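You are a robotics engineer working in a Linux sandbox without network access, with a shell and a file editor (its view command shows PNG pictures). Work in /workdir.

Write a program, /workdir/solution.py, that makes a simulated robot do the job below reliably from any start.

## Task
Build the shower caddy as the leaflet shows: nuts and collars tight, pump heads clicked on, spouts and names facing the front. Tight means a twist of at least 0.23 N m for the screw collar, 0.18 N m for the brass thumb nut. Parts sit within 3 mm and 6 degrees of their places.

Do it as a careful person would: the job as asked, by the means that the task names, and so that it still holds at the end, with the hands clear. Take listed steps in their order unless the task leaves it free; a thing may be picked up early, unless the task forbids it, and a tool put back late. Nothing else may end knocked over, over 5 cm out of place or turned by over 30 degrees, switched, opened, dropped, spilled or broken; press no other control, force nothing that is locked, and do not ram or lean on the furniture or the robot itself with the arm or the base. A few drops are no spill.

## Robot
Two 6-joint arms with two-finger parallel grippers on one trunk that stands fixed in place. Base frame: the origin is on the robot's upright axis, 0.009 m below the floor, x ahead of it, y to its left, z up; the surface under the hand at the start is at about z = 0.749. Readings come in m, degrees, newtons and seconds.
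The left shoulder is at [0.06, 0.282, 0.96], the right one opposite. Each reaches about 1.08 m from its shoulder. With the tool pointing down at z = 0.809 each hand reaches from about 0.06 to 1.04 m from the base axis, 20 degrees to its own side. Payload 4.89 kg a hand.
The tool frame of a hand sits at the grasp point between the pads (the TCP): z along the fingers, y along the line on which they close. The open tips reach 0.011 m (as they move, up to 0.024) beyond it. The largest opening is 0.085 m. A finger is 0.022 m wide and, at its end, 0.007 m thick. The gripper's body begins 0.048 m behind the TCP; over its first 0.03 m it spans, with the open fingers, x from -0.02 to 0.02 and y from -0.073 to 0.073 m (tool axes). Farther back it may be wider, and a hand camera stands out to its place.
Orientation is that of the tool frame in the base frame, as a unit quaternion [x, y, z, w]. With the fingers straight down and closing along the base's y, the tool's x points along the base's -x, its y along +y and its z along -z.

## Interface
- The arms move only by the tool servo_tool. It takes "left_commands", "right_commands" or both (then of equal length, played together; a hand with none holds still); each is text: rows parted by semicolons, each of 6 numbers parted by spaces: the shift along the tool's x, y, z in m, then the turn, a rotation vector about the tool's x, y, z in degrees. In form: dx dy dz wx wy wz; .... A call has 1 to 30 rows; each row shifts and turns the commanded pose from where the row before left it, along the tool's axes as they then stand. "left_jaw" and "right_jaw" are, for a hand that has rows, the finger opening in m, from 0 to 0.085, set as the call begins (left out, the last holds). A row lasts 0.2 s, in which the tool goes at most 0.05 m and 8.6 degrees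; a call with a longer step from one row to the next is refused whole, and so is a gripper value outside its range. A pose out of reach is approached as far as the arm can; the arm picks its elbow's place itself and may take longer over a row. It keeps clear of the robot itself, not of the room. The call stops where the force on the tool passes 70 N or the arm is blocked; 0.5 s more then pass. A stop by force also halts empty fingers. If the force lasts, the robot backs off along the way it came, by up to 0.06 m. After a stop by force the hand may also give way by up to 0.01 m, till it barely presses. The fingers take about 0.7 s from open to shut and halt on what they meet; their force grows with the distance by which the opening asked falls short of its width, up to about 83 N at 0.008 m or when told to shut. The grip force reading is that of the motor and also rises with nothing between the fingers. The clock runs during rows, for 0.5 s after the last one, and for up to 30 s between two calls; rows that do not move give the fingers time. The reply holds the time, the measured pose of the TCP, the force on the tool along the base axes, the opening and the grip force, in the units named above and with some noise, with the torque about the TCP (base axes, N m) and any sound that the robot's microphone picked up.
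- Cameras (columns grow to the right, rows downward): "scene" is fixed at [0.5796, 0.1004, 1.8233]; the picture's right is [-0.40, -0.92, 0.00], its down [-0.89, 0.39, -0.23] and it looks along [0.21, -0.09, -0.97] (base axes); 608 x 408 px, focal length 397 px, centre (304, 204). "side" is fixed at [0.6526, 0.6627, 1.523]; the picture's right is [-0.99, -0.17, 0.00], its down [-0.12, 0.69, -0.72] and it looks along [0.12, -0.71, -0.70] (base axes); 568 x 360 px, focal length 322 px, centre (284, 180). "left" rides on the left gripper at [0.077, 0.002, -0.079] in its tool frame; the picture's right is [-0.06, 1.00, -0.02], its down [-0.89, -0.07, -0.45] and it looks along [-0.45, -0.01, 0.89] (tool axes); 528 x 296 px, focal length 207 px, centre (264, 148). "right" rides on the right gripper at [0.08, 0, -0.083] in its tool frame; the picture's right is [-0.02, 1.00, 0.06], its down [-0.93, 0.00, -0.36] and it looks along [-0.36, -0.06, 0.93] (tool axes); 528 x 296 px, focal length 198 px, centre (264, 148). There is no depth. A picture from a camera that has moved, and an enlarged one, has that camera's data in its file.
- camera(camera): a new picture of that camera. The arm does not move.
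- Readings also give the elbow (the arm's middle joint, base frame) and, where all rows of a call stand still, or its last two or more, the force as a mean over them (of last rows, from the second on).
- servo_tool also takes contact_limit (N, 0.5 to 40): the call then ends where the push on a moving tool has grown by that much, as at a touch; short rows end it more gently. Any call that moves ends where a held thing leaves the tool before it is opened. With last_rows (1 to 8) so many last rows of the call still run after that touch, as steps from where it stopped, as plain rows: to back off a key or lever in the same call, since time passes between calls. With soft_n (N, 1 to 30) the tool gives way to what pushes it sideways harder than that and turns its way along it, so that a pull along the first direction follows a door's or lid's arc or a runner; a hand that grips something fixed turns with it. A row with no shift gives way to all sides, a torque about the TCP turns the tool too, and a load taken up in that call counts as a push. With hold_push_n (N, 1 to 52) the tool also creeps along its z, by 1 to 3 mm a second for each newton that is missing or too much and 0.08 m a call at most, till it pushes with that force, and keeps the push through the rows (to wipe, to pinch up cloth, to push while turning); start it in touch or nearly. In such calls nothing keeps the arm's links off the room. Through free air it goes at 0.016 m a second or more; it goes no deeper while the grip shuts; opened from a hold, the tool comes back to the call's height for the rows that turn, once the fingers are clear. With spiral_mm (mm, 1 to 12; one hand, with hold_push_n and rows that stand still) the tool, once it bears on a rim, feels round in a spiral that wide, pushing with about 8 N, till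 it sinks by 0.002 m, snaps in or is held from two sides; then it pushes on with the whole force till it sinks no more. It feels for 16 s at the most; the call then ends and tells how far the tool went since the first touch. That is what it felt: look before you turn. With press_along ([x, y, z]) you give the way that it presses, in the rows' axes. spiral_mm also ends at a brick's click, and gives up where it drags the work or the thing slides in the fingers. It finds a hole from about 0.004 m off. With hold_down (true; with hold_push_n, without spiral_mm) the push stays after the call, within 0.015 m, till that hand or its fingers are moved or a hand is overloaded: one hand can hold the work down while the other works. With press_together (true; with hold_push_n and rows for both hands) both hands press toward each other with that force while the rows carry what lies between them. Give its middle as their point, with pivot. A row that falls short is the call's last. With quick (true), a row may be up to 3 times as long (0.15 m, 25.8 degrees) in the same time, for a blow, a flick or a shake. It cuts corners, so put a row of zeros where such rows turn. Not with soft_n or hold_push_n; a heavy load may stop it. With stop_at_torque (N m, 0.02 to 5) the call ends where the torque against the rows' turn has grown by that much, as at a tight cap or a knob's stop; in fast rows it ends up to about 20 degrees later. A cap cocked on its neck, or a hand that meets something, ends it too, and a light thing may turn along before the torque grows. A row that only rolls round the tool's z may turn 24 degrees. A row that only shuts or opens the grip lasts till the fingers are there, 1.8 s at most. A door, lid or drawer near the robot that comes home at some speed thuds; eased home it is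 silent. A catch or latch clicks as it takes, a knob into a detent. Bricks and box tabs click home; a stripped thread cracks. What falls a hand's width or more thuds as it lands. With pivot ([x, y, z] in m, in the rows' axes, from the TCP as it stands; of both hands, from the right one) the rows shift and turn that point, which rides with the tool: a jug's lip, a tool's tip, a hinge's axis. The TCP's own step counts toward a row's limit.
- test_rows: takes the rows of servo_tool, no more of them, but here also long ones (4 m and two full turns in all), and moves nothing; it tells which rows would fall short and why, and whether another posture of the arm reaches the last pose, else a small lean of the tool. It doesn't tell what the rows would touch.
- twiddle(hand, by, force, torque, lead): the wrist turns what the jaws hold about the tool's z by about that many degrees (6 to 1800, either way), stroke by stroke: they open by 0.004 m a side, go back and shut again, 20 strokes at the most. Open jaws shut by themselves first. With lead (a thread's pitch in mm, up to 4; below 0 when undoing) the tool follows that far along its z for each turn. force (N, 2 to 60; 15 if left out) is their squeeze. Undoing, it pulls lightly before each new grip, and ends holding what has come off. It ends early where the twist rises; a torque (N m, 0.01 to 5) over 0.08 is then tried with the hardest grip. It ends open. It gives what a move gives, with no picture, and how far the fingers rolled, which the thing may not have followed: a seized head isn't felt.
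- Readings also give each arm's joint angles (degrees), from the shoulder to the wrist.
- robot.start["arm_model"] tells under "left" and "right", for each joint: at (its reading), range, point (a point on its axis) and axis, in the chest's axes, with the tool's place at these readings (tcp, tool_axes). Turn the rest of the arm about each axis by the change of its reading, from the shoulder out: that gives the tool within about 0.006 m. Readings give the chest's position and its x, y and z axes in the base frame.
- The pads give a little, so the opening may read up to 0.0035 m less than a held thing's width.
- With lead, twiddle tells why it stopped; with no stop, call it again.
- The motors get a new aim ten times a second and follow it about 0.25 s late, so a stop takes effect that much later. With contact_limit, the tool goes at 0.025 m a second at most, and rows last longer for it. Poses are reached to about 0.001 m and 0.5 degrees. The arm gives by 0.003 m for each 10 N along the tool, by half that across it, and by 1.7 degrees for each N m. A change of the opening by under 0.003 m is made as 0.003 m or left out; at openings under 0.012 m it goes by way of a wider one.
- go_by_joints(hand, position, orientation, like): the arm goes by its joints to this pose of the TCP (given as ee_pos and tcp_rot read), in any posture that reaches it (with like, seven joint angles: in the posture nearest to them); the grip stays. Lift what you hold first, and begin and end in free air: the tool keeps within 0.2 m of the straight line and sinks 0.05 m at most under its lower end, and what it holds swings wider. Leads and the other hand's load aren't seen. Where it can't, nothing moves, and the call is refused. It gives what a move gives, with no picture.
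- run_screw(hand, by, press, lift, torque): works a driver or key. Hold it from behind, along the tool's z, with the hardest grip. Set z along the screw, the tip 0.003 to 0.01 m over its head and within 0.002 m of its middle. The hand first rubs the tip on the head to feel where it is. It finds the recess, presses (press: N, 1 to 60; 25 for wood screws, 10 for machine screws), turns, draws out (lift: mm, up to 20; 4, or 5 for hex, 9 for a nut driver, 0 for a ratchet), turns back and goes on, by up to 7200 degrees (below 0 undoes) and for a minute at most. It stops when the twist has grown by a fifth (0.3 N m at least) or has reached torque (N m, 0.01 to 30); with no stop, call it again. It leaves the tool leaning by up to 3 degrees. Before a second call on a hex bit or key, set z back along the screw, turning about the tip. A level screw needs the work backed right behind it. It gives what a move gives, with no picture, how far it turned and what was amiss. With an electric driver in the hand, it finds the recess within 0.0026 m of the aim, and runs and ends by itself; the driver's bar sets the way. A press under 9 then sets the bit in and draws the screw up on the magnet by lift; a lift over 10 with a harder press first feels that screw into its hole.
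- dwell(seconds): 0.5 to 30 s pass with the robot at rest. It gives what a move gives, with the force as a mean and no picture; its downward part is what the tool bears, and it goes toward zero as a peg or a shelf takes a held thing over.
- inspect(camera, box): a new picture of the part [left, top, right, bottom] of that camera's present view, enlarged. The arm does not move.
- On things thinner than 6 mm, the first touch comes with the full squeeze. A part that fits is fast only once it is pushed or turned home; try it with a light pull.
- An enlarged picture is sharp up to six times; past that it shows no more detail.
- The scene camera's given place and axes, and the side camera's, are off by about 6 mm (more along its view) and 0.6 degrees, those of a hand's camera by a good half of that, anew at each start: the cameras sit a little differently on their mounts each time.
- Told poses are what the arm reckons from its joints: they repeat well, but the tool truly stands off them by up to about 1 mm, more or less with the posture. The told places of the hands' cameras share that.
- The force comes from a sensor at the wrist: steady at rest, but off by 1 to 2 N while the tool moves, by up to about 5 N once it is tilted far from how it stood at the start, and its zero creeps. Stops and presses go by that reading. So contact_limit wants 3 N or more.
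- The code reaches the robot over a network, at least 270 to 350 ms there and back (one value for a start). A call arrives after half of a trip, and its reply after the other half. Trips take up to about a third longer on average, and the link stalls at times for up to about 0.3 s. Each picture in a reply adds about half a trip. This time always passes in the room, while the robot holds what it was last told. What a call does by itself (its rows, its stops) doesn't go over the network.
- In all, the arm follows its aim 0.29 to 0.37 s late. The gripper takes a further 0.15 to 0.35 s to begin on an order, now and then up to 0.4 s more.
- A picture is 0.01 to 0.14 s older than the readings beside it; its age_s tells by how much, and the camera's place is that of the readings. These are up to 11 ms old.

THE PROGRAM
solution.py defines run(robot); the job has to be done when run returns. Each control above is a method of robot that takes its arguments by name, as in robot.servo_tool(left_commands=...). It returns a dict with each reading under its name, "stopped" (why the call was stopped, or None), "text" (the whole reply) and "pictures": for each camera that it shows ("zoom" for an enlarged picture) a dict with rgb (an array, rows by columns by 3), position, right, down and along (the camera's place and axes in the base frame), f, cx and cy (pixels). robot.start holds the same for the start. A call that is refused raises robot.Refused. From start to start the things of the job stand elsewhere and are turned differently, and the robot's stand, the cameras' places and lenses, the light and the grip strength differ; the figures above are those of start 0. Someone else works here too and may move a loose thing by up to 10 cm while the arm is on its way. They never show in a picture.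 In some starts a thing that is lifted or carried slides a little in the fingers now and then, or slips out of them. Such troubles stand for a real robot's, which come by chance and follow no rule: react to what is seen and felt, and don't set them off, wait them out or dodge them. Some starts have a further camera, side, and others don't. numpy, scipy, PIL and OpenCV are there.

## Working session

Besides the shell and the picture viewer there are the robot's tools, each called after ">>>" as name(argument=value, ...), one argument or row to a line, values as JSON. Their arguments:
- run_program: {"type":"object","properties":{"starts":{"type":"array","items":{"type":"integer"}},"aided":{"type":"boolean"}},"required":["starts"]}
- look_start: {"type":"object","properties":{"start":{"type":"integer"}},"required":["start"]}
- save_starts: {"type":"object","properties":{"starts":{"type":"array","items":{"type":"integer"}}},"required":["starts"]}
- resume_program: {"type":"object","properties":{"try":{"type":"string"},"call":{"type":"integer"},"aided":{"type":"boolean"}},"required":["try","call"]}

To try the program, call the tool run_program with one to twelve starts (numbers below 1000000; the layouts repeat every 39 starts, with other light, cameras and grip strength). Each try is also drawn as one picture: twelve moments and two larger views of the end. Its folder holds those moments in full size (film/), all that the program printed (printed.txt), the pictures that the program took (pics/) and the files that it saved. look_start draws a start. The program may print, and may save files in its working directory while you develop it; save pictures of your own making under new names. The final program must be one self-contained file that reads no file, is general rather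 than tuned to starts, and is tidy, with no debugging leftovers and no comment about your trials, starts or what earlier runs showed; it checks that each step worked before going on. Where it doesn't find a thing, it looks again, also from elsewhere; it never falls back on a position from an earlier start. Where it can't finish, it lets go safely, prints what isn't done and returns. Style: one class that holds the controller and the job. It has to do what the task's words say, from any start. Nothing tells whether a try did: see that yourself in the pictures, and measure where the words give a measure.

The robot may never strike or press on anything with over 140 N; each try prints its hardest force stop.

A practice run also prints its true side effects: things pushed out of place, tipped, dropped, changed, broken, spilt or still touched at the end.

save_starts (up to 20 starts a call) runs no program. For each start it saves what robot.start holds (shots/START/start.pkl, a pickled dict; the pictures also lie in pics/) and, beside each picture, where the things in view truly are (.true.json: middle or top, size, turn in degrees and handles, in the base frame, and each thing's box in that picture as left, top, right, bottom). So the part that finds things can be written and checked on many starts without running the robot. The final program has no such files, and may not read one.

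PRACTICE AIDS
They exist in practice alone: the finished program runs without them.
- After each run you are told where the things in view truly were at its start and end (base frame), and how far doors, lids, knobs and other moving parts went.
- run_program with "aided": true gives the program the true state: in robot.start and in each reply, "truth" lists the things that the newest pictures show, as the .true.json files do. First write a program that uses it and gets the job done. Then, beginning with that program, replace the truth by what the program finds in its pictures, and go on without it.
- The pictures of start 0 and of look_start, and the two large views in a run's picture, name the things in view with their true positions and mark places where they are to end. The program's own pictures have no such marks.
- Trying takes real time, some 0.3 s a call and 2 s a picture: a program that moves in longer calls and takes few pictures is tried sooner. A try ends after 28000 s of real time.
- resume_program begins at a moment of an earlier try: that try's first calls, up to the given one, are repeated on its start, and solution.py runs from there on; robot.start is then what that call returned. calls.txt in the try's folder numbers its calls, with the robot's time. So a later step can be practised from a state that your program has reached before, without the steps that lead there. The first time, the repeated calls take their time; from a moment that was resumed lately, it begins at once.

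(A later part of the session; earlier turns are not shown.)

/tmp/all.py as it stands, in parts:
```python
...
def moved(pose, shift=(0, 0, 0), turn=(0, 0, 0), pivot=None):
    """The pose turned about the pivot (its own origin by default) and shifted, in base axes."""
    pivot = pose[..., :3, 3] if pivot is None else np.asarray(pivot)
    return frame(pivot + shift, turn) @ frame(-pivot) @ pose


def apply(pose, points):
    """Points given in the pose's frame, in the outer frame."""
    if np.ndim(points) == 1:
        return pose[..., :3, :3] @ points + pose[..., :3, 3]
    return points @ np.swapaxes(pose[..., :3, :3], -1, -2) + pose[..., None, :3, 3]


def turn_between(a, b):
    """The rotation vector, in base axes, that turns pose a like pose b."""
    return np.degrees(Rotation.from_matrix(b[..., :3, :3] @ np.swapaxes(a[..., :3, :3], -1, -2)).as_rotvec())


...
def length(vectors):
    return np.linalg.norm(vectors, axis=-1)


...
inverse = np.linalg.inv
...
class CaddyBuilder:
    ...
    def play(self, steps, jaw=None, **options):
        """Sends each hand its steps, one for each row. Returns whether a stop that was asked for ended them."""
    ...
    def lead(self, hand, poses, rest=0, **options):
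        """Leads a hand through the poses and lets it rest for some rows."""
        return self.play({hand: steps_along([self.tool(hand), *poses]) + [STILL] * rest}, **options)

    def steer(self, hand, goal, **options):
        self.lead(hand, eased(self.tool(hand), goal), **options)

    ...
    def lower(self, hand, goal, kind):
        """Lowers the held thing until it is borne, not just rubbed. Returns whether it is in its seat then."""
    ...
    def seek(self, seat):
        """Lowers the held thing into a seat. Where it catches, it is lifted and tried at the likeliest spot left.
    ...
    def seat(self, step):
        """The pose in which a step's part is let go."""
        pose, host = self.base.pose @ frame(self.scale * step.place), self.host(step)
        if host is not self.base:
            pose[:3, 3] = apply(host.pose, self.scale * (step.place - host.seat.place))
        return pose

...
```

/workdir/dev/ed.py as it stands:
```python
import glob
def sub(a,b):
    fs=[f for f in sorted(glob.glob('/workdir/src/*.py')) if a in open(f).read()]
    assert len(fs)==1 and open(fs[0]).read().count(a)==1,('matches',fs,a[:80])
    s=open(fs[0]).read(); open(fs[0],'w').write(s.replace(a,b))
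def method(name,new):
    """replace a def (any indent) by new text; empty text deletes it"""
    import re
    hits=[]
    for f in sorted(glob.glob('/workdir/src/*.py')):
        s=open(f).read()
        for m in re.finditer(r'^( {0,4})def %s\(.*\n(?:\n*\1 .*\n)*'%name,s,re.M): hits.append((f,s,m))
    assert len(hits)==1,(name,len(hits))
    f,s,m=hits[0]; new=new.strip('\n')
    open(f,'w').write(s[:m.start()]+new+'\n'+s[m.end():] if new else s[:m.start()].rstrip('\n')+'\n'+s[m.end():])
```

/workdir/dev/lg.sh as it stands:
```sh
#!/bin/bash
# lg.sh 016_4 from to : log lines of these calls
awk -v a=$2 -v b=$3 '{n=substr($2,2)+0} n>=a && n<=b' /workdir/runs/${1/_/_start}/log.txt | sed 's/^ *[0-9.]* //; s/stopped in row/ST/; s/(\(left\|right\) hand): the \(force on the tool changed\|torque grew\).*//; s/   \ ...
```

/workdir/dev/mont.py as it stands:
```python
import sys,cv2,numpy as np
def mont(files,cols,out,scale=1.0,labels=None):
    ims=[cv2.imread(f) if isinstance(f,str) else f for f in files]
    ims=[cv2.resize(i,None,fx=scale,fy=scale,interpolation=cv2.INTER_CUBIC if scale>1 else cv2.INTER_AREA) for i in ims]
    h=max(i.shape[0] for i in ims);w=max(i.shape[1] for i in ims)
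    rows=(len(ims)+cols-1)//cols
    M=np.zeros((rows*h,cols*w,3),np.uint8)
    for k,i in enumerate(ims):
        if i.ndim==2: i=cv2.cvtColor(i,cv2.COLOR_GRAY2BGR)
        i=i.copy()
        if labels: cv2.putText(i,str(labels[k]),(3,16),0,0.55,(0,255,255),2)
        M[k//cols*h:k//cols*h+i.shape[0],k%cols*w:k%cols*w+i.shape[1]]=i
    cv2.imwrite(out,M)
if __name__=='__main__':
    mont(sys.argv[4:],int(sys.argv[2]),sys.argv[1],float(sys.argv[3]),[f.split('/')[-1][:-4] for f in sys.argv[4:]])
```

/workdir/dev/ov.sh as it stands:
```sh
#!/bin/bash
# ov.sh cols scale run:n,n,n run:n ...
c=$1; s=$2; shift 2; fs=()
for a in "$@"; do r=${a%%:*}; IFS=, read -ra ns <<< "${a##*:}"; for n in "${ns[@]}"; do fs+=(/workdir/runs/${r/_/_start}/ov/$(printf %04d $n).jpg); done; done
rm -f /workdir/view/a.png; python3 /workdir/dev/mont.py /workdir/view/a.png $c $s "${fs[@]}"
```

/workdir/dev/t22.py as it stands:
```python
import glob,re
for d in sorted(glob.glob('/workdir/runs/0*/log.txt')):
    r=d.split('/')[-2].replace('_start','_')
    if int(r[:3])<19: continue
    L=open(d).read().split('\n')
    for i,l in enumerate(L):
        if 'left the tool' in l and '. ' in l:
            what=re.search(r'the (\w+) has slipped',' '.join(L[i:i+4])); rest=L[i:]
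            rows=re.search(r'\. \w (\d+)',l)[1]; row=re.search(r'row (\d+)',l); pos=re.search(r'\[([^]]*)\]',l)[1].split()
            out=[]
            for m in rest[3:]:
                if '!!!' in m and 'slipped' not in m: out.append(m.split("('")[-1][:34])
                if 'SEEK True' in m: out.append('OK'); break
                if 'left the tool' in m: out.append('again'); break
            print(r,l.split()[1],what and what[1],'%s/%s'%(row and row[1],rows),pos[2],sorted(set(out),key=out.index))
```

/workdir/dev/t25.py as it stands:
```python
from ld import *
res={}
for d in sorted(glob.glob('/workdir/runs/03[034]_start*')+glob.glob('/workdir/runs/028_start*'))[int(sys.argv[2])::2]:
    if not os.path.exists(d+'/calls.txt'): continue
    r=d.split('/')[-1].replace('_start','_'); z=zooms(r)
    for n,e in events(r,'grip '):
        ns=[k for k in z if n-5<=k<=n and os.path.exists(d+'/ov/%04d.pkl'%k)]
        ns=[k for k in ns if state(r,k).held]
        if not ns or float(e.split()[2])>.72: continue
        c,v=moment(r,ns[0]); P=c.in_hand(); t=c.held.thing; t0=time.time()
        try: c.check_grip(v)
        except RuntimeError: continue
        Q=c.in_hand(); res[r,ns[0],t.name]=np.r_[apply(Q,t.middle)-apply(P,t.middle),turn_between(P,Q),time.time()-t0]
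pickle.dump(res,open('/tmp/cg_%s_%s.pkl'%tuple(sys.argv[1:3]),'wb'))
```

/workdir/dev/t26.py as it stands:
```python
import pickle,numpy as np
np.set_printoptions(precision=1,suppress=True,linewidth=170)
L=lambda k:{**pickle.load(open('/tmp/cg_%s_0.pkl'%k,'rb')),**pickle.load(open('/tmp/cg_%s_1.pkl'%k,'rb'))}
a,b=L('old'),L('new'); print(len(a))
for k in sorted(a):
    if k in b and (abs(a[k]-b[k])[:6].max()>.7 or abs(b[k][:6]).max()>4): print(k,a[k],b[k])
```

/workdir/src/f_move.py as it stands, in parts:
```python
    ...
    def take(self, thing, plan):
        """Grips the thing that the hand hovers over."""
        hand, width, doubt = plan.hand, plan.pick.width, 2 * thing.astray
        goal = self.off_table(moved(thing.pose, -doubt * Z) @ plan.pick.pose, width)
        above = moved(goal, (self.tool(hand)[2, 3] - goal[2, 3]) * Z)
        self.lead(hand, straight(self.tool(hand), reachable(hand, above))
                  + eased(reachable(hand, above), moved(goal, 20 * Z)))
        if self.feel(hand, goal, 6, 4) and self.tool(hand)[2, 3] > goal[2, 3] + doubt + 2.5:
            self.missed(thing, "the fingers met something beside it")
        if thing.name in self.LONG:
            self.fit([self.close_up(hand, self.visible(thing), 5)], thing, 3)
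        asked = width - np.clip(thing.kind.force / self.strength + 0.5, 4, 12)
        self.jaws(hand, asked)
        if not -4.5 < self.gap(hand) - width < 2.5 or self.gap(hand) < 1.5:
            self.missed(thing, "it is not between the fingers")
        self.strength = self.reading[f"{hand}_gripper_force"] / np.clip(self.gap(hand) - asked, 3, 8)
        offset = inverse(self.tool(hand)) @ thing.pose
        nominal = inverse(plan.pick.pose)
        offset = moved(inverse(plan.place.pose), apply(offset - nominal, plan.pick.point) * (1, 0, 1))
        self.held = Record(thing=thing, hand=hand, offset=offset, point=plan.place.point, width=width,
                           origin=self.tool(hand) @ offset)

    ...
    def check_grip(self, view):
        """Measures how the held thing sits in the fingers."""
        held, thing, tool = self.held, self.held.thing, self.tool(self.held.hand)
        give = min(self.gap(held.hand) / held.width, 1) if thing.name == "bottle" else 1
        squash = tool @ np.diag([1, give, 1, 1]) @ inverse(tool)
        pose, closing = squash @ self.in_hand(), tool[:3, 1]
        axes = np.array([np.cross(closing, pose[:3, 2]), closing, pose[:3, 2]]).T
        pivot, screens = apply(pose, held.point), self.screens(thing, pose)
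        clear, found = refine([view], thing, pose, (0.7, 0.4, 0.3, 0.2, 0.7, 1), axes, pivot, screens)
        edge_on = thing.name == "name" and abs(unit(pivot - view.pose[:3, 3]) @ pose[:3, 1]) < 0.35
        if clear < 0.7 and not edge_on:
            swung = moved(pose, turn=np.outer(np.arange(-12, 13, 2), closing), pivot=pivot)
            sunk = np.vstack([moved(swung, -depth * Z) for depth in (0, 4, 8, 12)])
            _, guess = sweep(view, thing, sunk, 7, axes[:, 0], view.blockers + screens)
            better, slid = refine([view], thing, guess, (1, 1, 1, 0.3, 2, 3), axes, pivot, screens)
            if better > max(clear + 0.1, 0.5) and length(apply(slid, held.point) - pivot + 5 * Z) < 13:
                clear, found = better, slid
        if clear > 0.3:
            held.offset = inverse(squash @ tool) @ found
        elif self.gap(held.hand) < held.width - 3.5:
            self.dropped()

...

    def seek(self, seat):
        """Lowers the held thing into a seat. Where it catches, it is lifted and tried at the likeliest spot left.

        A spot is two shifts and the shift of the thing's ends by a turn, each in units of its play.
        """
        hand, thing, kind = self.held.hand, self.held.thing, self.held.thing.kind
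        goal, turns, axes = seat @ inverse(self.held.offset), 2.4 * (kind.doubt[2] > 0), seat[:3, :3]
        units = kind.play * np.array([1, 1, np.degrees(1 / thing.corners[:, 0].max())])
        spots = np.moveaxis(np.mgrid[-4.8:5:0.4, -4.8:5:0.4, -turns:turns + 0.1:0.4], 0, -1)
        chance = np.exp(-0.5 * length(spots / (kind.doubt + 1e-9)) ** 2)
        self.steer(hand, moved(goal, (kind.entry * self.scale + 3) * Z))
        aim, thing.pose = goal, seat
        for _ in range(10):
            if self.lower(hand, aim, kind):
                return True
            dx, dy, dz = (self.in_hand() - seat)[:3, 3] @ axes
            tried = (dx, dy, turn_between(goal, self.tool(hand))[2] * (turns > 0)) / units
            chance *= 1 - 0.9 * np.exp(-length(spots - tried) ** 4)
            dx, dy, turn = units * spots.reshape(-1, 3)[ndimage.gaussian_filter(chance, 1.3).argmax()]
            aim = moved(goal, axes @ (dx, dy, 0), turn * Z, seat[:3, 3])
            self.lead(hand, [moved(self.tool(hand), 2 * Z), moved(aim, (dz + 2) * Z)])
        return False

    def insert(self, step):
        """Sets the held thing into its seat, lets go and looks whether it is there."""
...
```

View /workdir/view/a.png

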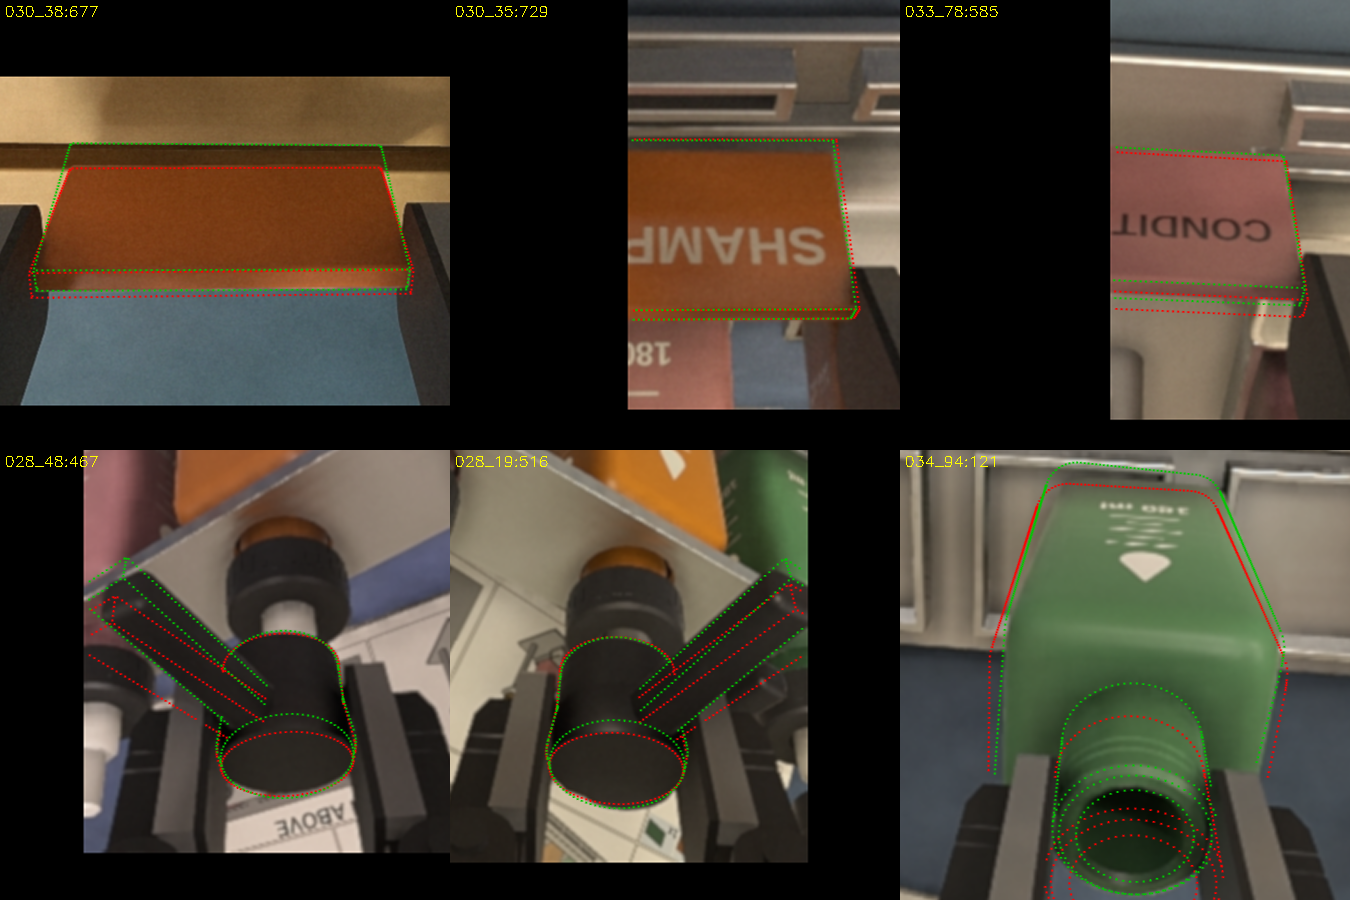

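```bash
cd /workdir/dev; cat > p29.py <<'E'
from ed import *
sub("for depth in (0, 4, 8, 12)])","for depth in np.arange(0, thing.corners[:, 2].max() / 9, 4)])")
sub('''            if better > max(clear + 0.1, 0.5) and length(apply(slid, held.point) - pivot + 5 * Z) < 13:
''','''            needed = max(clear + 0.1 + 0.01 * length(turn_between(pose, slid)), 0.5)
            if better > needed and length(apply(slid, held.point) - pivot + 5 * Z) < 13:
''')
E
python3 p29.py; (python3 t25.py new 0 & python3 t25.py new 1; wait); python3 t26.py; grep -n "bottle" ../runs/034_start101/log.txt | cut -c1-200 | head -30
```

```text
225
('028_19', 516, 'head') [ 0.2  0.3 -1.9  4.4 -6.6 -0.3  0.1] [ 0.1 -0.  -0.2  0.3 -0.4  0.5  0.1]
('028_48', 577, 'head') [ 0.6 -0.4 -2.   4.7 -8.4  1.9  0.1] [ 0.6  0.2  0.1  0.2 -0.4  0.   0.1]
('028_72', 460, 'head') [-0.  -1.2 -1.5  1.9 -2.4  3.6  0.1] [-0.5 -0.7 -0.2  0.1 -0.2  0.9  0.1]
('030_35', 729, 'name') [ 2.6  0.2 -0.2 -0.4 -7.8 -1.5  0.1] [ 2.   0.   0.1 -0.4 -8.6 -1.3  0.1]
('034_94', 121, 'bottle') [-1.2  0.8  0.1  0.1  1.  -0.8  0.2] [ -1.8   0.5 -10.5  -0.    1.3  -2.7   0.5]
('034_94', 157, 'bottle') [-0.4  0.3  0.1 -0.   0.6 -0.3  0.2] [ -0.9   0.3 -12.9  -0.3   0.6  -0.6   0.5]
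('034_94', 192, 'bottle') [-0.5  0.  -0.1 -0.1  0.1  0.4  0.2] [ -1.5  -0.8 -13.4  -0.3   0.7  -0.7   0.5]
42: 129.7 #64 == STEP bottle green [-70.  28.   6.] real 224 cpu 51
43: 129.7 #64 HOVER bottle green [1021.3  425.9  740.6] h25.3 t0.0 left tilt -45 closing 90 180 at [  0.    0.  120.1] cost 25
47: 145.1 #69 fit bottle green 0.72 [1019.8  425.9  740.7] h23.1 t0.0 moved [-1.5 -0.   0. ] [ 0.   0.  -2.2] [69, 67]
54: 160.6 #76 grip bottle 0.63 foot [ 0.1 -0.4 -0.2] [-0.3  0.  -0.5]
63: 171.9 #83 fit bottle green 0.65 [956.9 -47.2 748. ] h-90.0 t0.0 moved [0.3 0.  0.8] [-0.   0.  -0.8] [81, 83]
64: 171.9 #83 == STEP bottle orange [ 0. 28.  6.] real 273 cpu 54
65: 171.9 #83 HOVER bottle orange [936.5 301.1 741. ] h41.9 t0.0 left tilt -50 closing 60 150 at [  0.    0.  120.1] cost 34
68: 178.8 #87 fit bottle orange 0.81 [935.8 301.1 740.4] h41.7 t0.1 moved [-0.8  0.  -0.6] [ 0.  -0.  -0.2] [87, 85]
75: 193.3 #94 grip bottle 0.66 foot [ 1.  -0.3 -1.1] [-0.2  0.5 -0.3]
131: 249.2 #129 grip bottle 0.67 foot [ 0.6 -0.1 -0.7] [-0.4  0.2 -0.4]
187: 306.0 #164 grip bottle 0.69 foot [ 0.3 -0.  -0.4] [-0.4  0.  -0.3]
241: 363.8 #195 !!! insert RuntimeError('the bottle does not go in')
243: 369.4 #197 grip bottle 0.72 foot [ 0.8  0.5 -1.2] [-0.6  0.4 -0.4]
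257: 411.5 #235 == STEP bottle orange [ 0. 28.  6.] real 816 cpu 83
258: 411.5 #235 HOVER bottle orange [935.6 302.2 740.4] h-48.7 t0.4 left tilt -50 closing 150 150 at [  0.    0.  120.1] cost 35
261: 436.7 #239 fit bottle orange 0.80 [942.9 304.  739.9] h-51.2 t0.3 moved [ 7.3  2.  -0.5] [-0.1 -0.  -2.6] [239, 237]
268: 453.2 #246 grip bottle 0.68 foot [ 1.3 -0.3 -1.9] [-0.3  0.7 -0.3]
318: 508.2 #277 fit bottle orange 0.70 [ 958.8 -122.   747.2] h-88.5 t0.0 moved [ 0.8 -0.3  0.5] [-0.   0.   0.7] [275, 277]
319: 508.2 #277 == STEP bottle pink [70. 28.  6.] real 919 cpu 86
320: 508.2 #277 HOVER bottle pink [969.5 106.9 740.4] h65.3 t0.0 right tilt -45 closing 60 150 at [  0.    0.  120.1] cost 36
324: 527.1 #282 fit bottle pink 0.83 [969.8 106.5 741. ] h64.6 t0.0 moved [ 0.3 -0.4  0.5] [ 0.  -0.  -0.6] [282, 280]
330: 540.2 #287 grip bottle 0.72 foot [ 1.   0.3 -1.6] [-0.4  0.6 -0.3]
341: 553.5 #295 fit bottle pink 0.68 [ 958.4 -197.   749.1] h-89.5 t0.0 moved [-1.  -0.1  2.4] [-0.   0.  -0.2] [293, 295]
591:1150.6 #507 fit bottle green 0.72 [924.7 -45.8 749.7] h-80.2 t0.0 moved [-0.9 -2.2  1.7] [-0.  -0.   2.2] [507, 505]
612:1188.5 #525 fit bottle orange 0.80 [ 936.4 -117.9  748.6] h-77.5 t0.0 moved [-0.6 -0.4  1.4] [-0.  -0.   3.5] [525, 523]
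633:1226.0 #543 fit bottle pink 0.79 [ 947.4 -192.   749.2] h-81.4 t0.0 moved [ 1.3 -0.8  0.1] [-0.  -0.   0.5] [543, 541]
```

```bash
cd /workdir/dev; ./lg.sh 034_101 88 132 170 | grep -v "feel True" | head -50; ./lg.sh 034_101 244 277 150 | grep -E "SEEK|fit|grip|feel" | tail -14; ./ov.sh 3 0.8 034_101:92,94,127,129,244,246
```

```text
#88 l 4 [926. 298.5 895.1] F [0.2 0.9 0.6] T -0.11 0.06 -0.15 gap 39.6 0 e80 s9
#89 l 6 conta=6 [926.1 299.4 874.3] F [0.2 1.6 0.5] T -0.17 0.05 -0.23 gap 39.6 0 e80 s8
#89 feel False [0. 0.3 -0.6]
#90 l 1 left_=0.0165 [926.1 299.3 874.3] F [0.2 1.5 0.6] T -0.15 0.04 -0.22 gap 24.8 42 e80 s8
#91 l 20 [920.5 -168.8 910.7] F [1.4 0.6 -1.8] T -0.18 -0.04 -0.21 gap 24.4 41 e33 s-2
#93 l 4 [949. -117.6 903.6] F [1.6 0.8 -2.5] T -0.23 -0.08 -0.25 gap 24.4 40 e35 s-4
#94 grip bottle 0.66 foot [1. -0.3 -1.1] [-0.2 0.5 -0.3]
#94 fit base light 0.64 [928.7 -122.1 740.3] h-89.4 t0.0 moved [0.8 0. -0.6] [0. -0. -0.2] [94, 92]
#95 l 1 [950.3 -117.3 896.2] F [1.2 0.9 -2.1] T -0.22 -0.09 -0.22 gap 24.4 40 e35 s-4
#96 l 9 conta=4 [950.4 -117.8 893.8] F [1. 0.7 -1. ] T -0.16 -0.08 -0.2 gap 24.4 41 e35 s-5 ST 5 
#97 l 8 conta=8 [950. -117.9 893.7] F [1.7 0.6 -0.5] T -0.17 -0.17 -0.21 gap 24.4 40 e35 s-5 ST 5 
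#98 l 2 [951.2 -116.3 895. ] F [0.9 0.3 -2.7] T -0.2 -0.17 -0.17 gap 24.4 41 e35 s-5
#99 l 8 conta=4 [950.6 -116.4 894. ] F [0.7 0.4 -1.5] T -0.21 -0.2 -0.17 gap 24.4 41 e35 s-5 ST 4 
#100 l 8 conta=8 [950.3 -116.5 893.9] F [1.4 1.2 -0.6] T -0.18 -0.2 -0.22 gap 24.4 40 e35 s-5 ST 5 
#101 l 2 [952.1 -117. 895.3] F [1.8 0.6 -2.6] T -0.23 -0.08 -0.24 gap 24.4 41 e35 s-5
#102 l 8 conta=4 [951.9 -116.8 893.8] F [1.6 1.4 -1.1] T -0.24 -0.15 -0.29 gap 24.4 41 e35 s-5 ST 4 
#103 l 8 conta=8 [951.9 -117. 893.8] F [1.3 1.9 0. ] T -0.22 -0.04 -0.32 gap 24.4 40 e35 s-5 ST 5 
#104 l 2 [949.8 -117.1 894.5] F [1.5 1. -1.8] T -0.21 -0.01 -0.26 gap 24.4 41 e36 s-4
#105 l 8 conta=4 [949.6 -117.6 893.5] F [1.3 1.1 -1.2] T -0.25 -0.08 -0.28 gap 24.4 40 e36 s-4 ST 4 
#106 l 7 conta=8 [949.3 -117.7 893.4] F [1.7 1.3 -1.6] T -0.27 -0.09 -0.31 gap 24.4 41 e36 s-5 ST 5 
#107 l 2 [951.3 -116. 895. ] F [1.4 1.4 -2.7] T -0.31 -0.11 -0.29 gap 24.4 41 e35 s-5
#108 l 8 conta=4 [951.2 -116.1 894. ] F [1.9 1.2 -1.9] T -0.29 -0.17 -0.29 gap 24.4 41 e35 s-5 ST 4 
#109 l 8 conta=8 [951.5 -116.4 894. ] F [0.6 1. -1.2] T -0.17 -0.22 -0.18 gap 24.4 41 e35 s-5 ST 5 
#110 l 2 [949.4 -117.3 895. ] F [1.4 0.7 -3. ] T -0.26 -0.13 -0.23 gap 24.4 41 e36 s-4
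#111 l 8 conta=4 [950. -117.4 893.7] F [2. 0.5 -1.2] T -0.18 -0.09 -0.24 gap 24.4 41 e36 s-4 ST 4 
#112 l 8 conta=8 [950. -117.6 893.6] F [1.8 0.9 -0.2] T -0.16 -0.12 -0.24 gap 24.4 41 e35 s-4 ST 5 
#113 l 2 [951. -117.5 895.1] F [0.8 0.8 -2.8] T -0.25 -0.18 -0.21 gap 24.4 41 e35 s-5
#114 l 8 conta=4 [950.9 -117.8 893.5] F [1.1 1. -1. ] T -0.23 -0.17 -0.23 gap 24.4 40 e35 s-5 ST 4 
#115 l 7 conta=8 [951.2 -118.2 893.5] F [1. 1.2 -1.9] T -0.19 -0.18 -0.2 gap 24.4 41 e35 s-5 ST 5 
#116 l 2 [951.1 -116.9 895.4] F [1.1 1. -2.3] T -0.25 -0.12 -0.25 gap 24.4 41 e35 s-6
#117 l 8 conta=4 [950.9 -117.1 893.8] F [1.9 1.4 -1.5] T -0.3 -0.15 -0.32 gap 24.4 41 e35 s-7 ST 4 
#118 l 8 conta=8 [950.9 -117.1 893.8] F [1. 0.8 -0.6] T -0.2 -0.14 -0.2 gap 24.4 41 e35 s-7 ST 5 
#119 l 2 [949.8 -117.3 895.4] F [0.9 0.9 -2. ] T -0.22 -0.09 -0.22 gap 24.4 41 e35 s-5
#120 l 8 conta=4 [948.9 -117.4 893.2] F [0.8 1.3 -1.3] T -0.2 0.03 -0.24 gap 24.4 41 e36 s-5 ST 3 
#121 l 7 conta=8 [948.9 -117.5 892.8] F [-1. 1.1 -0.9] T -0.15 0.08 -0.15 gap 24.4 41 e36 s-5 ST 5 
#122 l 2 [950.1 -115.9 894.8] F [1. 0.6 -2.7] T -0.23 -0.17 -0.2 gap 24.4 40 e36 s-4
#123 l 8 conta=4 [949.9 -116.1 893.5] F [1.6 1. -1.3] T -0.25 -0.16 -0.27 gap 24.4 41 e36 s-4 ST 4 
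#124 l 7 conta=8 [949.8 -116.4 893.4] F [1.1 1.1 -1.1] T -0.26 -0.13 -0.28 gap 24.4 41 e36 s-4 ST 5 
#125 l 2 [949.6 -115.1 895. ] F [1.3 1.1 -2.5] T -0.27 -0.12 -0.26 gap 24.4 40 e36 s-4
#125 SEEK False [-2.1 1.5 14.4] [-0.2 0.5 0.1]
#126 l 7 [921.5 -169.5 912.2] F [1.6 1. -2.5] T -0.25 -0.06 -0.26 gap 24.4 41 e33 s-2
#128 l 4 [950.3 -117.7 903.8] F [1.4 1.1 -2. ] T -0.24 -0.05 -0.27 gap 24.4 40 e35 s-5
#129 grip bottle 0.67 foot [0.6 -0.1 -0.7] [-0.4 0.2 -0.4]
#129 fit base light 0.63 [928.3 -122.1 740.3] h-89.3 t0.0 moved [-0.4 -0.1 -0. ] [0. 0. 0.1] [129, 127]
#130 l 1 [951.4 -117.8 896.4] F [0.9 0.9 -1.9] T -0.22 -0.08 -0.21 gap 24.4 40 e35 s-5
#131 l 9 conta=4 [950.2 -117.9 893.8] F [1.4 1.1 -1.2] T -0.25 -0.24 -0.23 gap 24.4 41 e35 s-5 ST 5 
#132 l 8 conta=8 [950.4 -118.1 893.8] F [0.6 1.7 -0.6] T -0.17 -0.12 -0.22 gap 24.4 40 e35 s-5 ST 5 
#257 feel True [0.5 -0.2 13.9]
#258 feel True [-0.2 -0.2 13.8]
#260 feel True [-0.4 0.6 14.1]
#261 feel True [0.3 -0.4 14. ]
#263 feel True [0.1 -0.2 13.8]
#264 feel True [0. 0.1 13.8]
#266 feel True [-0.1 0.3 13.9]
#267 feel True [-0.1 -0.1 13.8]
#269 feel True [-0.3 0.2 12.4]
#270 feel True [-0.1 -0.4 10.7]
#271 feel True [0. 0.4 7.7]
#272 feel False [0.4 -0.2 2.6]
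#272 SEEK True [-2. 0.4 1.5] [-0.1 0.3 0.3]
#277 fit bottle orange 0.70 [958.8 -122. 747.2] h-88.5 t0.0 moved [0.8 -0.3 0.5] [-0. 0. 0.7] [275, 277]
```

View /workdir/view/a.png

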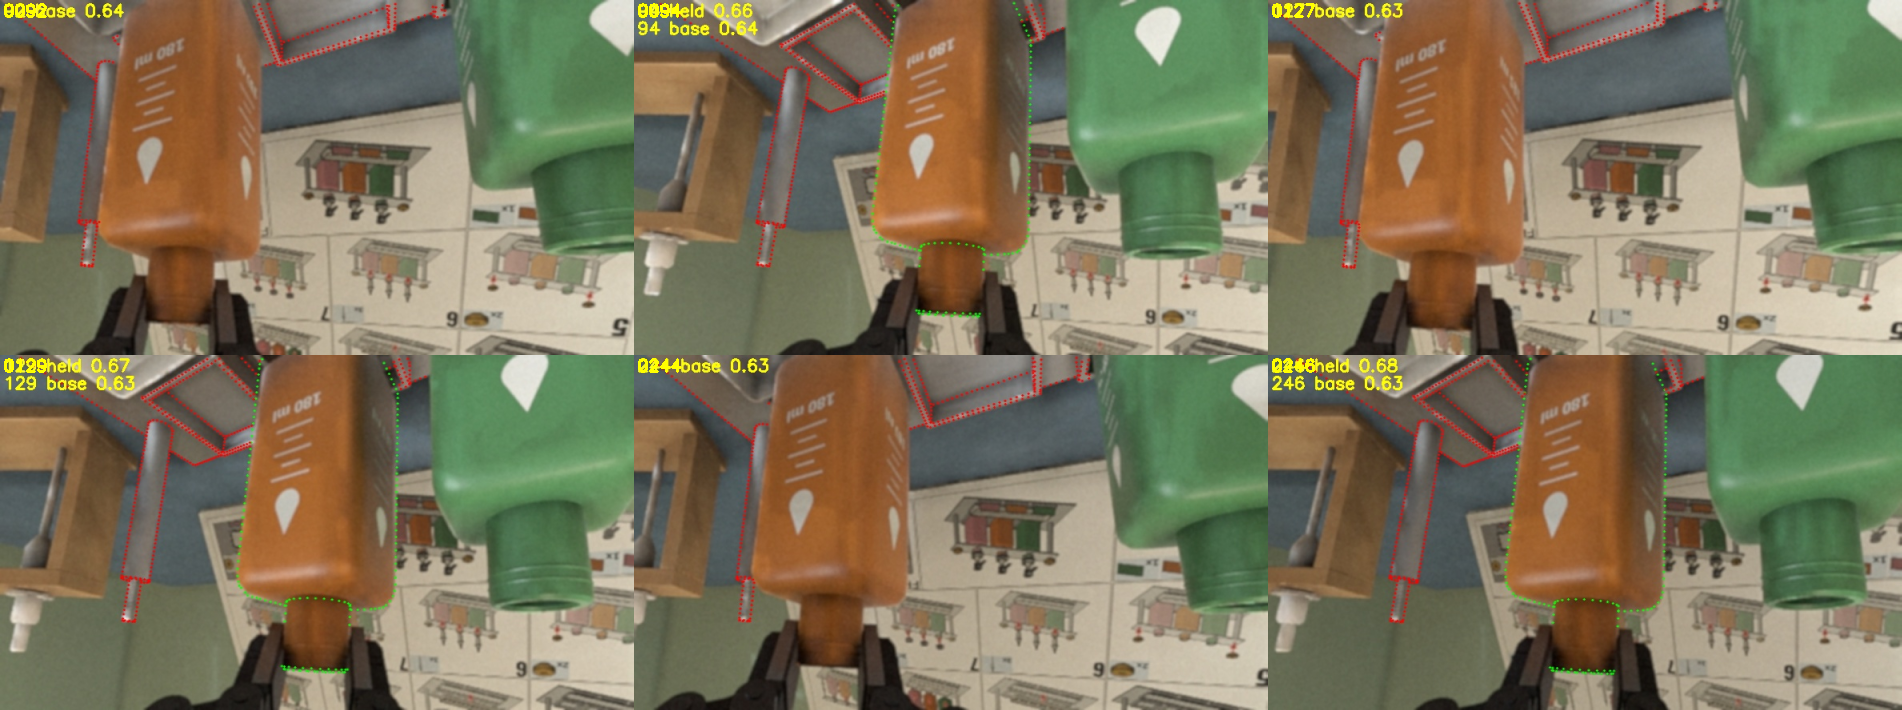

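```bash
cd /workdir/dev; cat > p30.py <<'E'
from ed import *
method('seek','''    def seek(self, seat):
        """Lowers the held thing into a seat. Where it catches, it is lifted and tried at the likeliest spot left.

        A spot is two shifts and the shift of the thing's ends by a turn, each in units of its play.
        """
        held, hand, kind = self.held, self.held.hand, self.held.thing.kind
        goal, turns, axes = seat @ inverse(held.offset), 2.4 * (kind.doubt[2] > 0), seat[:3, :2]
        units = kind.play * np.array([1, 1, np.degrees(1 / held.thing.corners[:, 0].max())])
        spots = np.moveaxis(np.mgrid[-4.8:5:0.4, -4.8:5:0.4, -turns:turns + 0.1:0.4], 0, -1)
        self.steer(hand, moved(goal, (kind.entry * self.scale + 3) * Z))
        aim, held.thing.pose = goal, seat
        for _ in range(10):
            if self.lower(hand, aim, kind):
                return True
            held.misses.append(self.tool(hand))
            chance = np.exp(-0.5 * length(spots / (kind.doubt + 1e-9)) ** 2)
            for tool in held.misses:
                tried = (*(tool @ held.offset - seat)[:3, 3] @ axes, turn_between(goal, tool)[2] * (turns > 0))
                chance *= 1 - 0.9 * np.exp(-length(spots - tried / units) ** 4)
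            *shift, turn = units * spots.reshape(-1, 3)[ndimage.gaussian_filter(chance, 1.3).argmax()]
            aim, height = moved(goal, axes @ shift, turn * Z, seat[:3, 3]), self.tool(hand)[2, 3] - goal[2, 3]
            self.lead(hand, [moved(self.tool(hand), 2 * Z), moved(aim, (height + 2) * Z)])
        return False
''')
sub("origin=self.tool(hand) @ offset)","origin=self.tool(hand) @ offset, misses=[])")
E
python3 p30.py; cat ed.py
cat ../src/g_job.py; python3 t22.py | tail -32 | cut -c1-200
```

```text
import glob
def sub(a,b):
    fs=[f for f in sorted(glob.glob('/workdir/src/*.py')) if a in open(f).read()]
    assert len(fs)==1 and open(fs[0]).read().count(a)==1,('matches',fs,a[:80])
    s=open(fs[0]).read(); open(fs[0],'w').write(s.replace(a,b))
def method(name,new):
    """replace a def (any indent) by new text; empty text deletes it"""
    import re
    hits=[]
    for f in sorted(glob.glob('/workdir/src/*.py')):
        s=open(f).read()
        for m in re.finditer(r'^( {0,4})def %s\(.*\n(?:\n*\1 .*\n)*'%name,s,re.M): hits.append((f,s,m))
    assert len(hits)==1,(name,len(hits))
    f,s,m=hits[0]; new=new.strip('\n')
    open(f,'w').write(s[:m.start()]+new+'\n'+s[m.end():] if new else s[:m.start()].rstrip('\n')+'\n'+s[m.end():])

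    # ------------------------------------------------------------ bringing the base within reach

    def awkwardness(self, poses):
        """How hard it is to build on the base in each of these poses, or to turn it round first."""
        points = apply(poses, self.scale * np.array([(0, 0, 0), *((x, ROW, 0) for x in COLUMNS)]))[..., :2]
        left, right = (np.maximum(length(points - (60, 420 * side)) - 880, 0) for side in HANDS.values())
        askew = abs(wrap(heading(poses) + 90))
        building = (0.4 * left + 0.6 * right)[..., 1:].mean(-1) + np.maximum(askew - 15, 0) / 2
        turning = 300 + 8 * np.maximum(np.minimum(left, right)[..., 0] - 16, 0)
        return np.where(askew > 45, turning, building)

    def distance_from_caddy(self, poses, thing):
        """How far a thing lies from the built caddy in each of these poses."""
        return distance(self.new_thing("caddy").shape, apply(inverse(poses) @ thing.pose, skin(thing.shape, 40))).min(-1)

    def base_goals(self):
        """Some poses that it is worth moving the base to, the best first."""
        base, movable = self.base, [thing for thing in self.things if thing.name in self.MOVABLE]
        headings = np.r_[-125:-54:7, heading(base.pose) + np.arange(-14, 15, 7)]
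        x, y, turn = (grid.ravel() for grid in np.meshgrid(range(660, 1000, 8), range(-220, 261, 20), headings))
        goals = frame(np.c_[x, y, 0 * x + self.table], np.outer(turn, Z))
        chart, sole = self.charts(base, *movable)[20], underside(base.shape[:1])
        for points in (sole[::9], sole):
            borne = np.all(self.floor[cells(apply(goals, 0.7 * points))] > self.table - 1, axis=-1)
            goals = goals[borne & (headroom(chart, apply(goals, points)) > -1)]
        lifted = headroom(self.floor, apply((goals + base.pose) / 2, sole)) < -1
        at_edge = self.floor[cells(apply(goals, 1.8 * sole))].min(-1) < self.table - 1
        effort = 0.1 * length((goals - base.pose)[:, :2, 3]) + 30 * lifted
        effort += 20 * sum(self.distance_from_caddy(goals, thing) < 20 for thing in movable)
        gains = self.awkwardness(base.pose) - self.awkwardness(goals) - effort
        goals = goals[gains > 12][np.argsort((30 * at_edge - gains)[gains > 12])]
        return goals[np.unique(np.geomspace(1, len(goals), 80).astype(int) - 1)] if len(goals) else []

    def in_the_way(self, caddy):
        """The parts that a planned caddy would cover or keep the hands from."""
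        gaps = [(thing, self.distance_from_caddy(caddy.pose, thing)) for thing in self.others(self.base)]
        return [thing for thing, gap in gaps if gap < 15 or gap < 90 and thing.kind.grips and not self.options(
            thing, thing.pose, self.charts(self.base, thing, planned=[caddy]), self.APPROACH + 4)]

    def base_plans(self, goal, charts):
        """Plans that bring the base to a pose: for both hands at its posts or, to turn it round, for one at its middle."""
        picks, places = (self.options(self.base, pose, charts, self.APPROACH) for pose in (self.base.pose, goal))
        middle, *posts = self.base.kind.grips
        if length(turn_between(self.base.pose, goal)) > 70:
            return [pair(such(picks, lambda grasp: grasp.hold is middle and abs(grasp.tilt) < 12), places)]
        posts.sort(key=lambda post: -apply(goal, post.point)[1])
        return [pair({key: pick for key, pick in picks.items() if key[0] == hand and pick[1].hold is post}, places)
                for hand, post in zip(HANDS, posts)]

    def base_move(self):
        """The best move of the base that can be made: where to, with what out of the way, how and how high."""
        caddy, charts = self.new_thing("caddy"), self.charts(self.base)
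        for caddy.pose in self.base_goals():
            way = np.array(straight(self.base.pose, caddy.pose, 5, 2))
            hurdle = -headroom(charts[2], apply(way, underside(self.base.shape[:1]))).min()
            in_the_way = self.in_the_way(caddy)
            if all(thing.name in self.MOVABLE for thing in in_the_way):
                plans = self.base_plans(caddy.pose, charts)
                if all(plans) and (hurdle < 40 or len(plans) == 1):
                    return Record(caddy=caddy, in_the_way=in_the_way, plans=plans, lift=(hurdle + 25) * (hurdle > 2))
        return None

    def set_aside(self, thing, *planned):
        picks = self.picks(thing)
        stop, plan = self.stopover(thing, picks, picks, planned)
        self.reach_for(thing, plan)
        self.take(thing, plan)
        self.put_down(stop)

    def haul(self, goal, plans, lift):
        """Slides or carries the base to a pose with a hand at each post."""
        base, holds, width = self.base, {plan.hand: plan.pick.pose for plan in plans}, plans[0].pick.width

        def ways(poses):
            return {hand: np.array(poses) @ holds[hand] for hand in HANDS}

        above = moved(base.pose, 55 * Z)
        self.lead_both({hand: self.path(hand, above @ holds[hand], 85) for hand in HANDS}, width + 2 * self.APPROACH)
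        self.fit([self.close_up(hand, self.visible(base), 17) for hand in HANDS], base, 14)
        if self.lead_both(ways(straight(above, moved(base.pose, 52 * Z)) + straight(moved(base.pose, 52 * Z), base.pose, 4)),
                          contact_limit=8):
            raise RuntimeError("the fingers met something beside the posts")
        self.play({hand: [STILL] for hand in HANDS}, 0)
        if any(abs(self.gap(hand) - width + 1) > 3.5 for hand in HANDS):
            raise RuntimeError("the posts are not between the fingers")
        holds = {hand: inverse(base.pose) @ self.tool(hand) for hand in HANDS}
        goal = moved(goal, (base.pose - goal)[2, 3] * Z)
        start, end = moved(base.pose, (lift + 2) * Z), moved(goal, (lift + 2) * Z)
        try:
            self.lead_both(ways(straight(base.pose, start, 6) + straight(start, end, 10, 2)))
        finally:
            heights = {hand: (self.tool(hand) - goal @ holds[hand])[2, 3] for hand in HANDS}
            self.lead_both({hand: straight(self.tool(hand), moved(self.tool(hand), -min(heights.values()) * Z), 4)
                            for hand in HANDS})
        base.pose = goal
        self.play({hand: [STILL] for hand in HANDS}, width + 2 * self.APPROACH)
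        self.lead_both(ways(straight(goal, moved(goal, 55 * Z), 20)))

    def turn_round(self, goal, plan):
        """Lifts the base by its middle, turns it where nothing tall is near, and sets it down in a pose."""
        self.reach_for(self.base, plan)
        self.take(self.base, plan)
        tall = relief(self.floor, self.others(self.base)) > self.table + 45
        spots = frame(np.mgrid[-200:101:20, -100:101:20, :1].reshape(3, -1).T + goal[:3, 3])
        room = np.minimum(CELL * ndimage.distance_transform_edt(~tall)[cells(spots[:, :3, 3])], self.base.radius + 20)
        spot = spots[np.argmax(room - 0.1 * length((spots - goal)[:, :3, 3]))]
        for pose in (spot @ about(Z, heading(self.base.pose)), spot @ about(Z, heading(goal)), goal):
            self.carry(moved(pose, 60 * Z))
        self.steer(plan.hand, moved(goal, 15 * Z) @ inverse(self.held.offset))
        self.feel(plan.hand, moved(goal, -10 * Z) @ inverse(self.held.offset), 25, 4)
        self.base.pose = goal
        self.let_go(plan.hand, 30)

    def bring_base(self):
        """Moves the base until it faces the robot and both hands can work on it."""
        for _ in range(7):
            move = self.base_move()
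            if not move:
                return
            for thing in move.in_the_way:
                self.set_aside(thing, move.caddy)
            if move.in_the_way:
                continue
            if len(move.plans) == 1:
                self.turn_round(move.caddy.pose, *move.plans)
            else:
                self.haul(move.caddy.pose, move.plans, move.lift)
            self.follow_caddy(move.plans[0].hand, self.base.pose[:3, 3])

    # ------------------------------------------------------------ the steps

    def part_for(self, step):
        """The loose part for a step; like parts go to their seats in their order from left to right."""
        loose = sorted((thing for thing in self.known(step.name, step.colour) if not thing.seat),
                       key=lambda thing: -thing.pose[1, 3])
        if not loose:
            raise RuntimeError(f"no {step.name} is to be seen")
        return loose

    def make_room(self, thing):
        """Sets aside a loose part that keeps the hands from a thing, or draws the thing clear."""
        loose = [other for other in self.others(thing) if other.name in self.MOVABLE and not other.seat]
        near = sorted(loose, key=lambda other: length((other.pose - thing.pose)[:2, 3]))[:4]
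        for group in (group for count in (1, 2, 4) for group in itertools.combinations(near, count)):
            for other in group if self.picks(thing, *group) else ():
                if self.picks(other):
                    berth = self.new_thing("caddy")
                    berth.pose = frame((*apply(thing.pose, thing.middle)[:2], self.table))
                    return self.set_aside(other, berth)
        self.lose(thing, thing.pose)
        raise RuntimeError(f"no hand can get at the {thing.name}")

    def deliver(self, step):
        """Takes a loose part to its seat, by way of the table where one grip will not do."""
        ways = []
        for rank, thing in enumerate(self.part_for(step)):
            picks, places = self.picks(thing), self.options(thing, self.seat(step), self.charts(thing), self.RELEASE)
            if thing.name in ("bottle", "head", "name"):
                places = such(places, lambda grasp: grasp.hold.width == thing.kind.grips[0].width)
            if thing.name == "name":
                # The camera has to see the plate's face, and best from well above.
                places = such(places, lambda grasp: abs(unit(apply(grasp.pose, CAMERA))[1]) > 0.38)
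                places = such(places, lambda grasp: unit(apply(grasp.pose, CAMERA))[2] > 0.48) or places
            plan = pair(picks, places)
            cost = (plan.cost + 15 * rank if plan else 1000) - 1000 * thing.astray if picks else 2000
            ways.append((cost, thing, plan, picks, places))
        _, thing, plan, picks, places = min(ways, key=lambda way: way[0])
        if not picks:
            return self.make_room(thing)
        if thing.name == "name" and not thing.checked:
            return self.read_name(thing)
        stop, plan = (None, plan) if plan else self.stopover(thing, picks, places)
        self.reach_for(thing, plan)
        self.take(thing, plan)
        if stop is None:
            self.insert(step)
        else:
            self.put_down(stop)

    def install(self, step):
        for _ in range(7):
            thing = next((thing for thing in self.things if thing.seat is step), None)
            if thing:
                break
            self.deliver(step)
        else:
            raise RuntimeError(f"the {step.name} does not get to its seat")
        if step.pitch and not thing.fast:
            self.screw(thing)
        elif step.sink and not thing.fast:
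            self.click_on(thing)
        step.done = True

    def next_step(self):
        """Of the like steps that are due, the first whose part a hand can get at."""
        left = [step for step in self.steps if not step.done]
        return max((step for step in left if step.name == left[0].name), default=None, key=lambda step: any(
            not thing.seat and self.picks(thing) for thing in self.known(step.name, step.colour)))

    def persist(self, action, *arguments):
        """Does something; after a mishap it frees the hands, looks again and tries anew. Returns whether it is done."""
        for attempt in range(self.TRIES):
            try:
                if attempt:
                    self.free_hands()
                if attempt and self.base:
                    self.review()
                action(*arguments)
                return True
            except (RuntimeError, self.robot.Refused) as mishap:
                print(f"Mishap: {mishap}")
        return False

    def free_hands(self):
        """Puts back what a hand still holds and lifts the hands clear."""
        if self.held and self.held.origin is not None:
            origin, self.held.origin = self.held.origin, None
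            self.put_down(origin)
        self.held = None
        for hand in HANDS:
            if self.tool(hand)[2, 3] < self.table + 260:
                self.let_go(hand, 30)

    def withdraw(self):
        self.free_hands()
        self.station_both(*self.PARK)

    def build(self):
        if self.persist(self.first_look) and self.persist(self.bring_base):
            for step in iter(self.next_step, None):
                if not self.persist(self.install, step):
                    break
        self.persist(self.withdraw)
        left = [" ".join(filter(None, (step.colour, step.name))) for step in self.steps if not step.done]
        print("Not done: " + ", ".join(left) if left else "The caddy is built.")


def run(robot):
    CaddyBuilder(robot).build()
021_25 #40 tray 8/23 801.1 ['the tray is not between the finger', 'OK']
021_25 #259 nut 10/12 871.2 ['OK']
023_19 #39 None 1/1 789.2 ['OK']
023_19 #266 plate 9/15 906.8 ['OK']
025_18 #56 tray 9/11 810.7 ['again']
025_18 #104 tray 4/4 800.7 ['the tray was not gripped: it is no']
025_24 #40 tray 9/9 801.3 ['OK']
025_69 #109 bottle 13/21 1010.1 ["no bottle is to be seen')"]
028_24 #104 bottle 10/21 918.3 ['OK']
028_25 #144 bottle 10/22 886.3 ['OK']
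028_25 #706 name 9/19 799.6 ['no hand can bring the name to its ']
028_69 #105 tray 7/7 787.9 ['OK']
028_69 #240 plate 7/11 831.1 ['OK']
028_69 #674 head 18/19 773.3 ['again']
028_69 #720 head 3/19 766.3 ['OK']
030_24 #583 name 17/17 793.4 ['OK']
030_34 #126 plate 9/12 899.1 ["no hand can get at the plate')"]
030_37 #887 None 1/1 764.2 []
030_38 #40 tray 8/11 811. ['OK']
030_38 #589 name 11/29 829.1 ['OK']
033_80 #101 tray 7/7 790. ['the tray was not gripped: it is no', 'again']
033_80 #198 tray 1/6 786.9 []
034_85 #58 tray 1/1 799. []
034_90 #43 base 3/3 796.3 ['OK']
034_91 #89 bottle 8/24 890.7 ['OK']
034_94 #327 plate 5/10 808.2 ['OK']
034_94 #479 nut 16/16 915.7 ["no hand can get at the nut')"]
034_99 #211 plate 8/13 894.1 ['OK']
```

```bash
cd /workdir/dev; ./mk.sh; cat mk.sh; python3 sim.py looks/c7.pkl 2>&1 | tail -3; df -h /workdir | tail -1
```

```text
#!/bin/bash
# dev build: solution.py = src + harness (+ optional extra line)
cd /workdir; cat src/*.py dev/harness.py > solution.py; echo "$1" >> solution.py; python3 -m py_compile solution.py
7 t579 cpu19 (903,39,-109) HAUL[-20, -10]^0(868,-20,-97) (868,-20,-97) tra:r-5(5) bot:l-15(8) bot:l-20(11) bot:l-30(15) pla:r-15(20) nut:l-10(7) ~l-15/150 nut:r-5(3) ~r0/300 pum:r-30(16) pum:r-20(11) pum:r-15(8) col:l-15(13) ~l-25/140 col:l-20(15) ~r-25/140 col:l-30(19) ~r0/300 hea:l-20(10) hea:l-25(13) hea:r-25(13) nam:r0(30) nam:r-15(8) nam:r-20(19) nam:r0(30) nam:r-20(19)
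/dev/vda        252G  8.8G   73G  11% /
```

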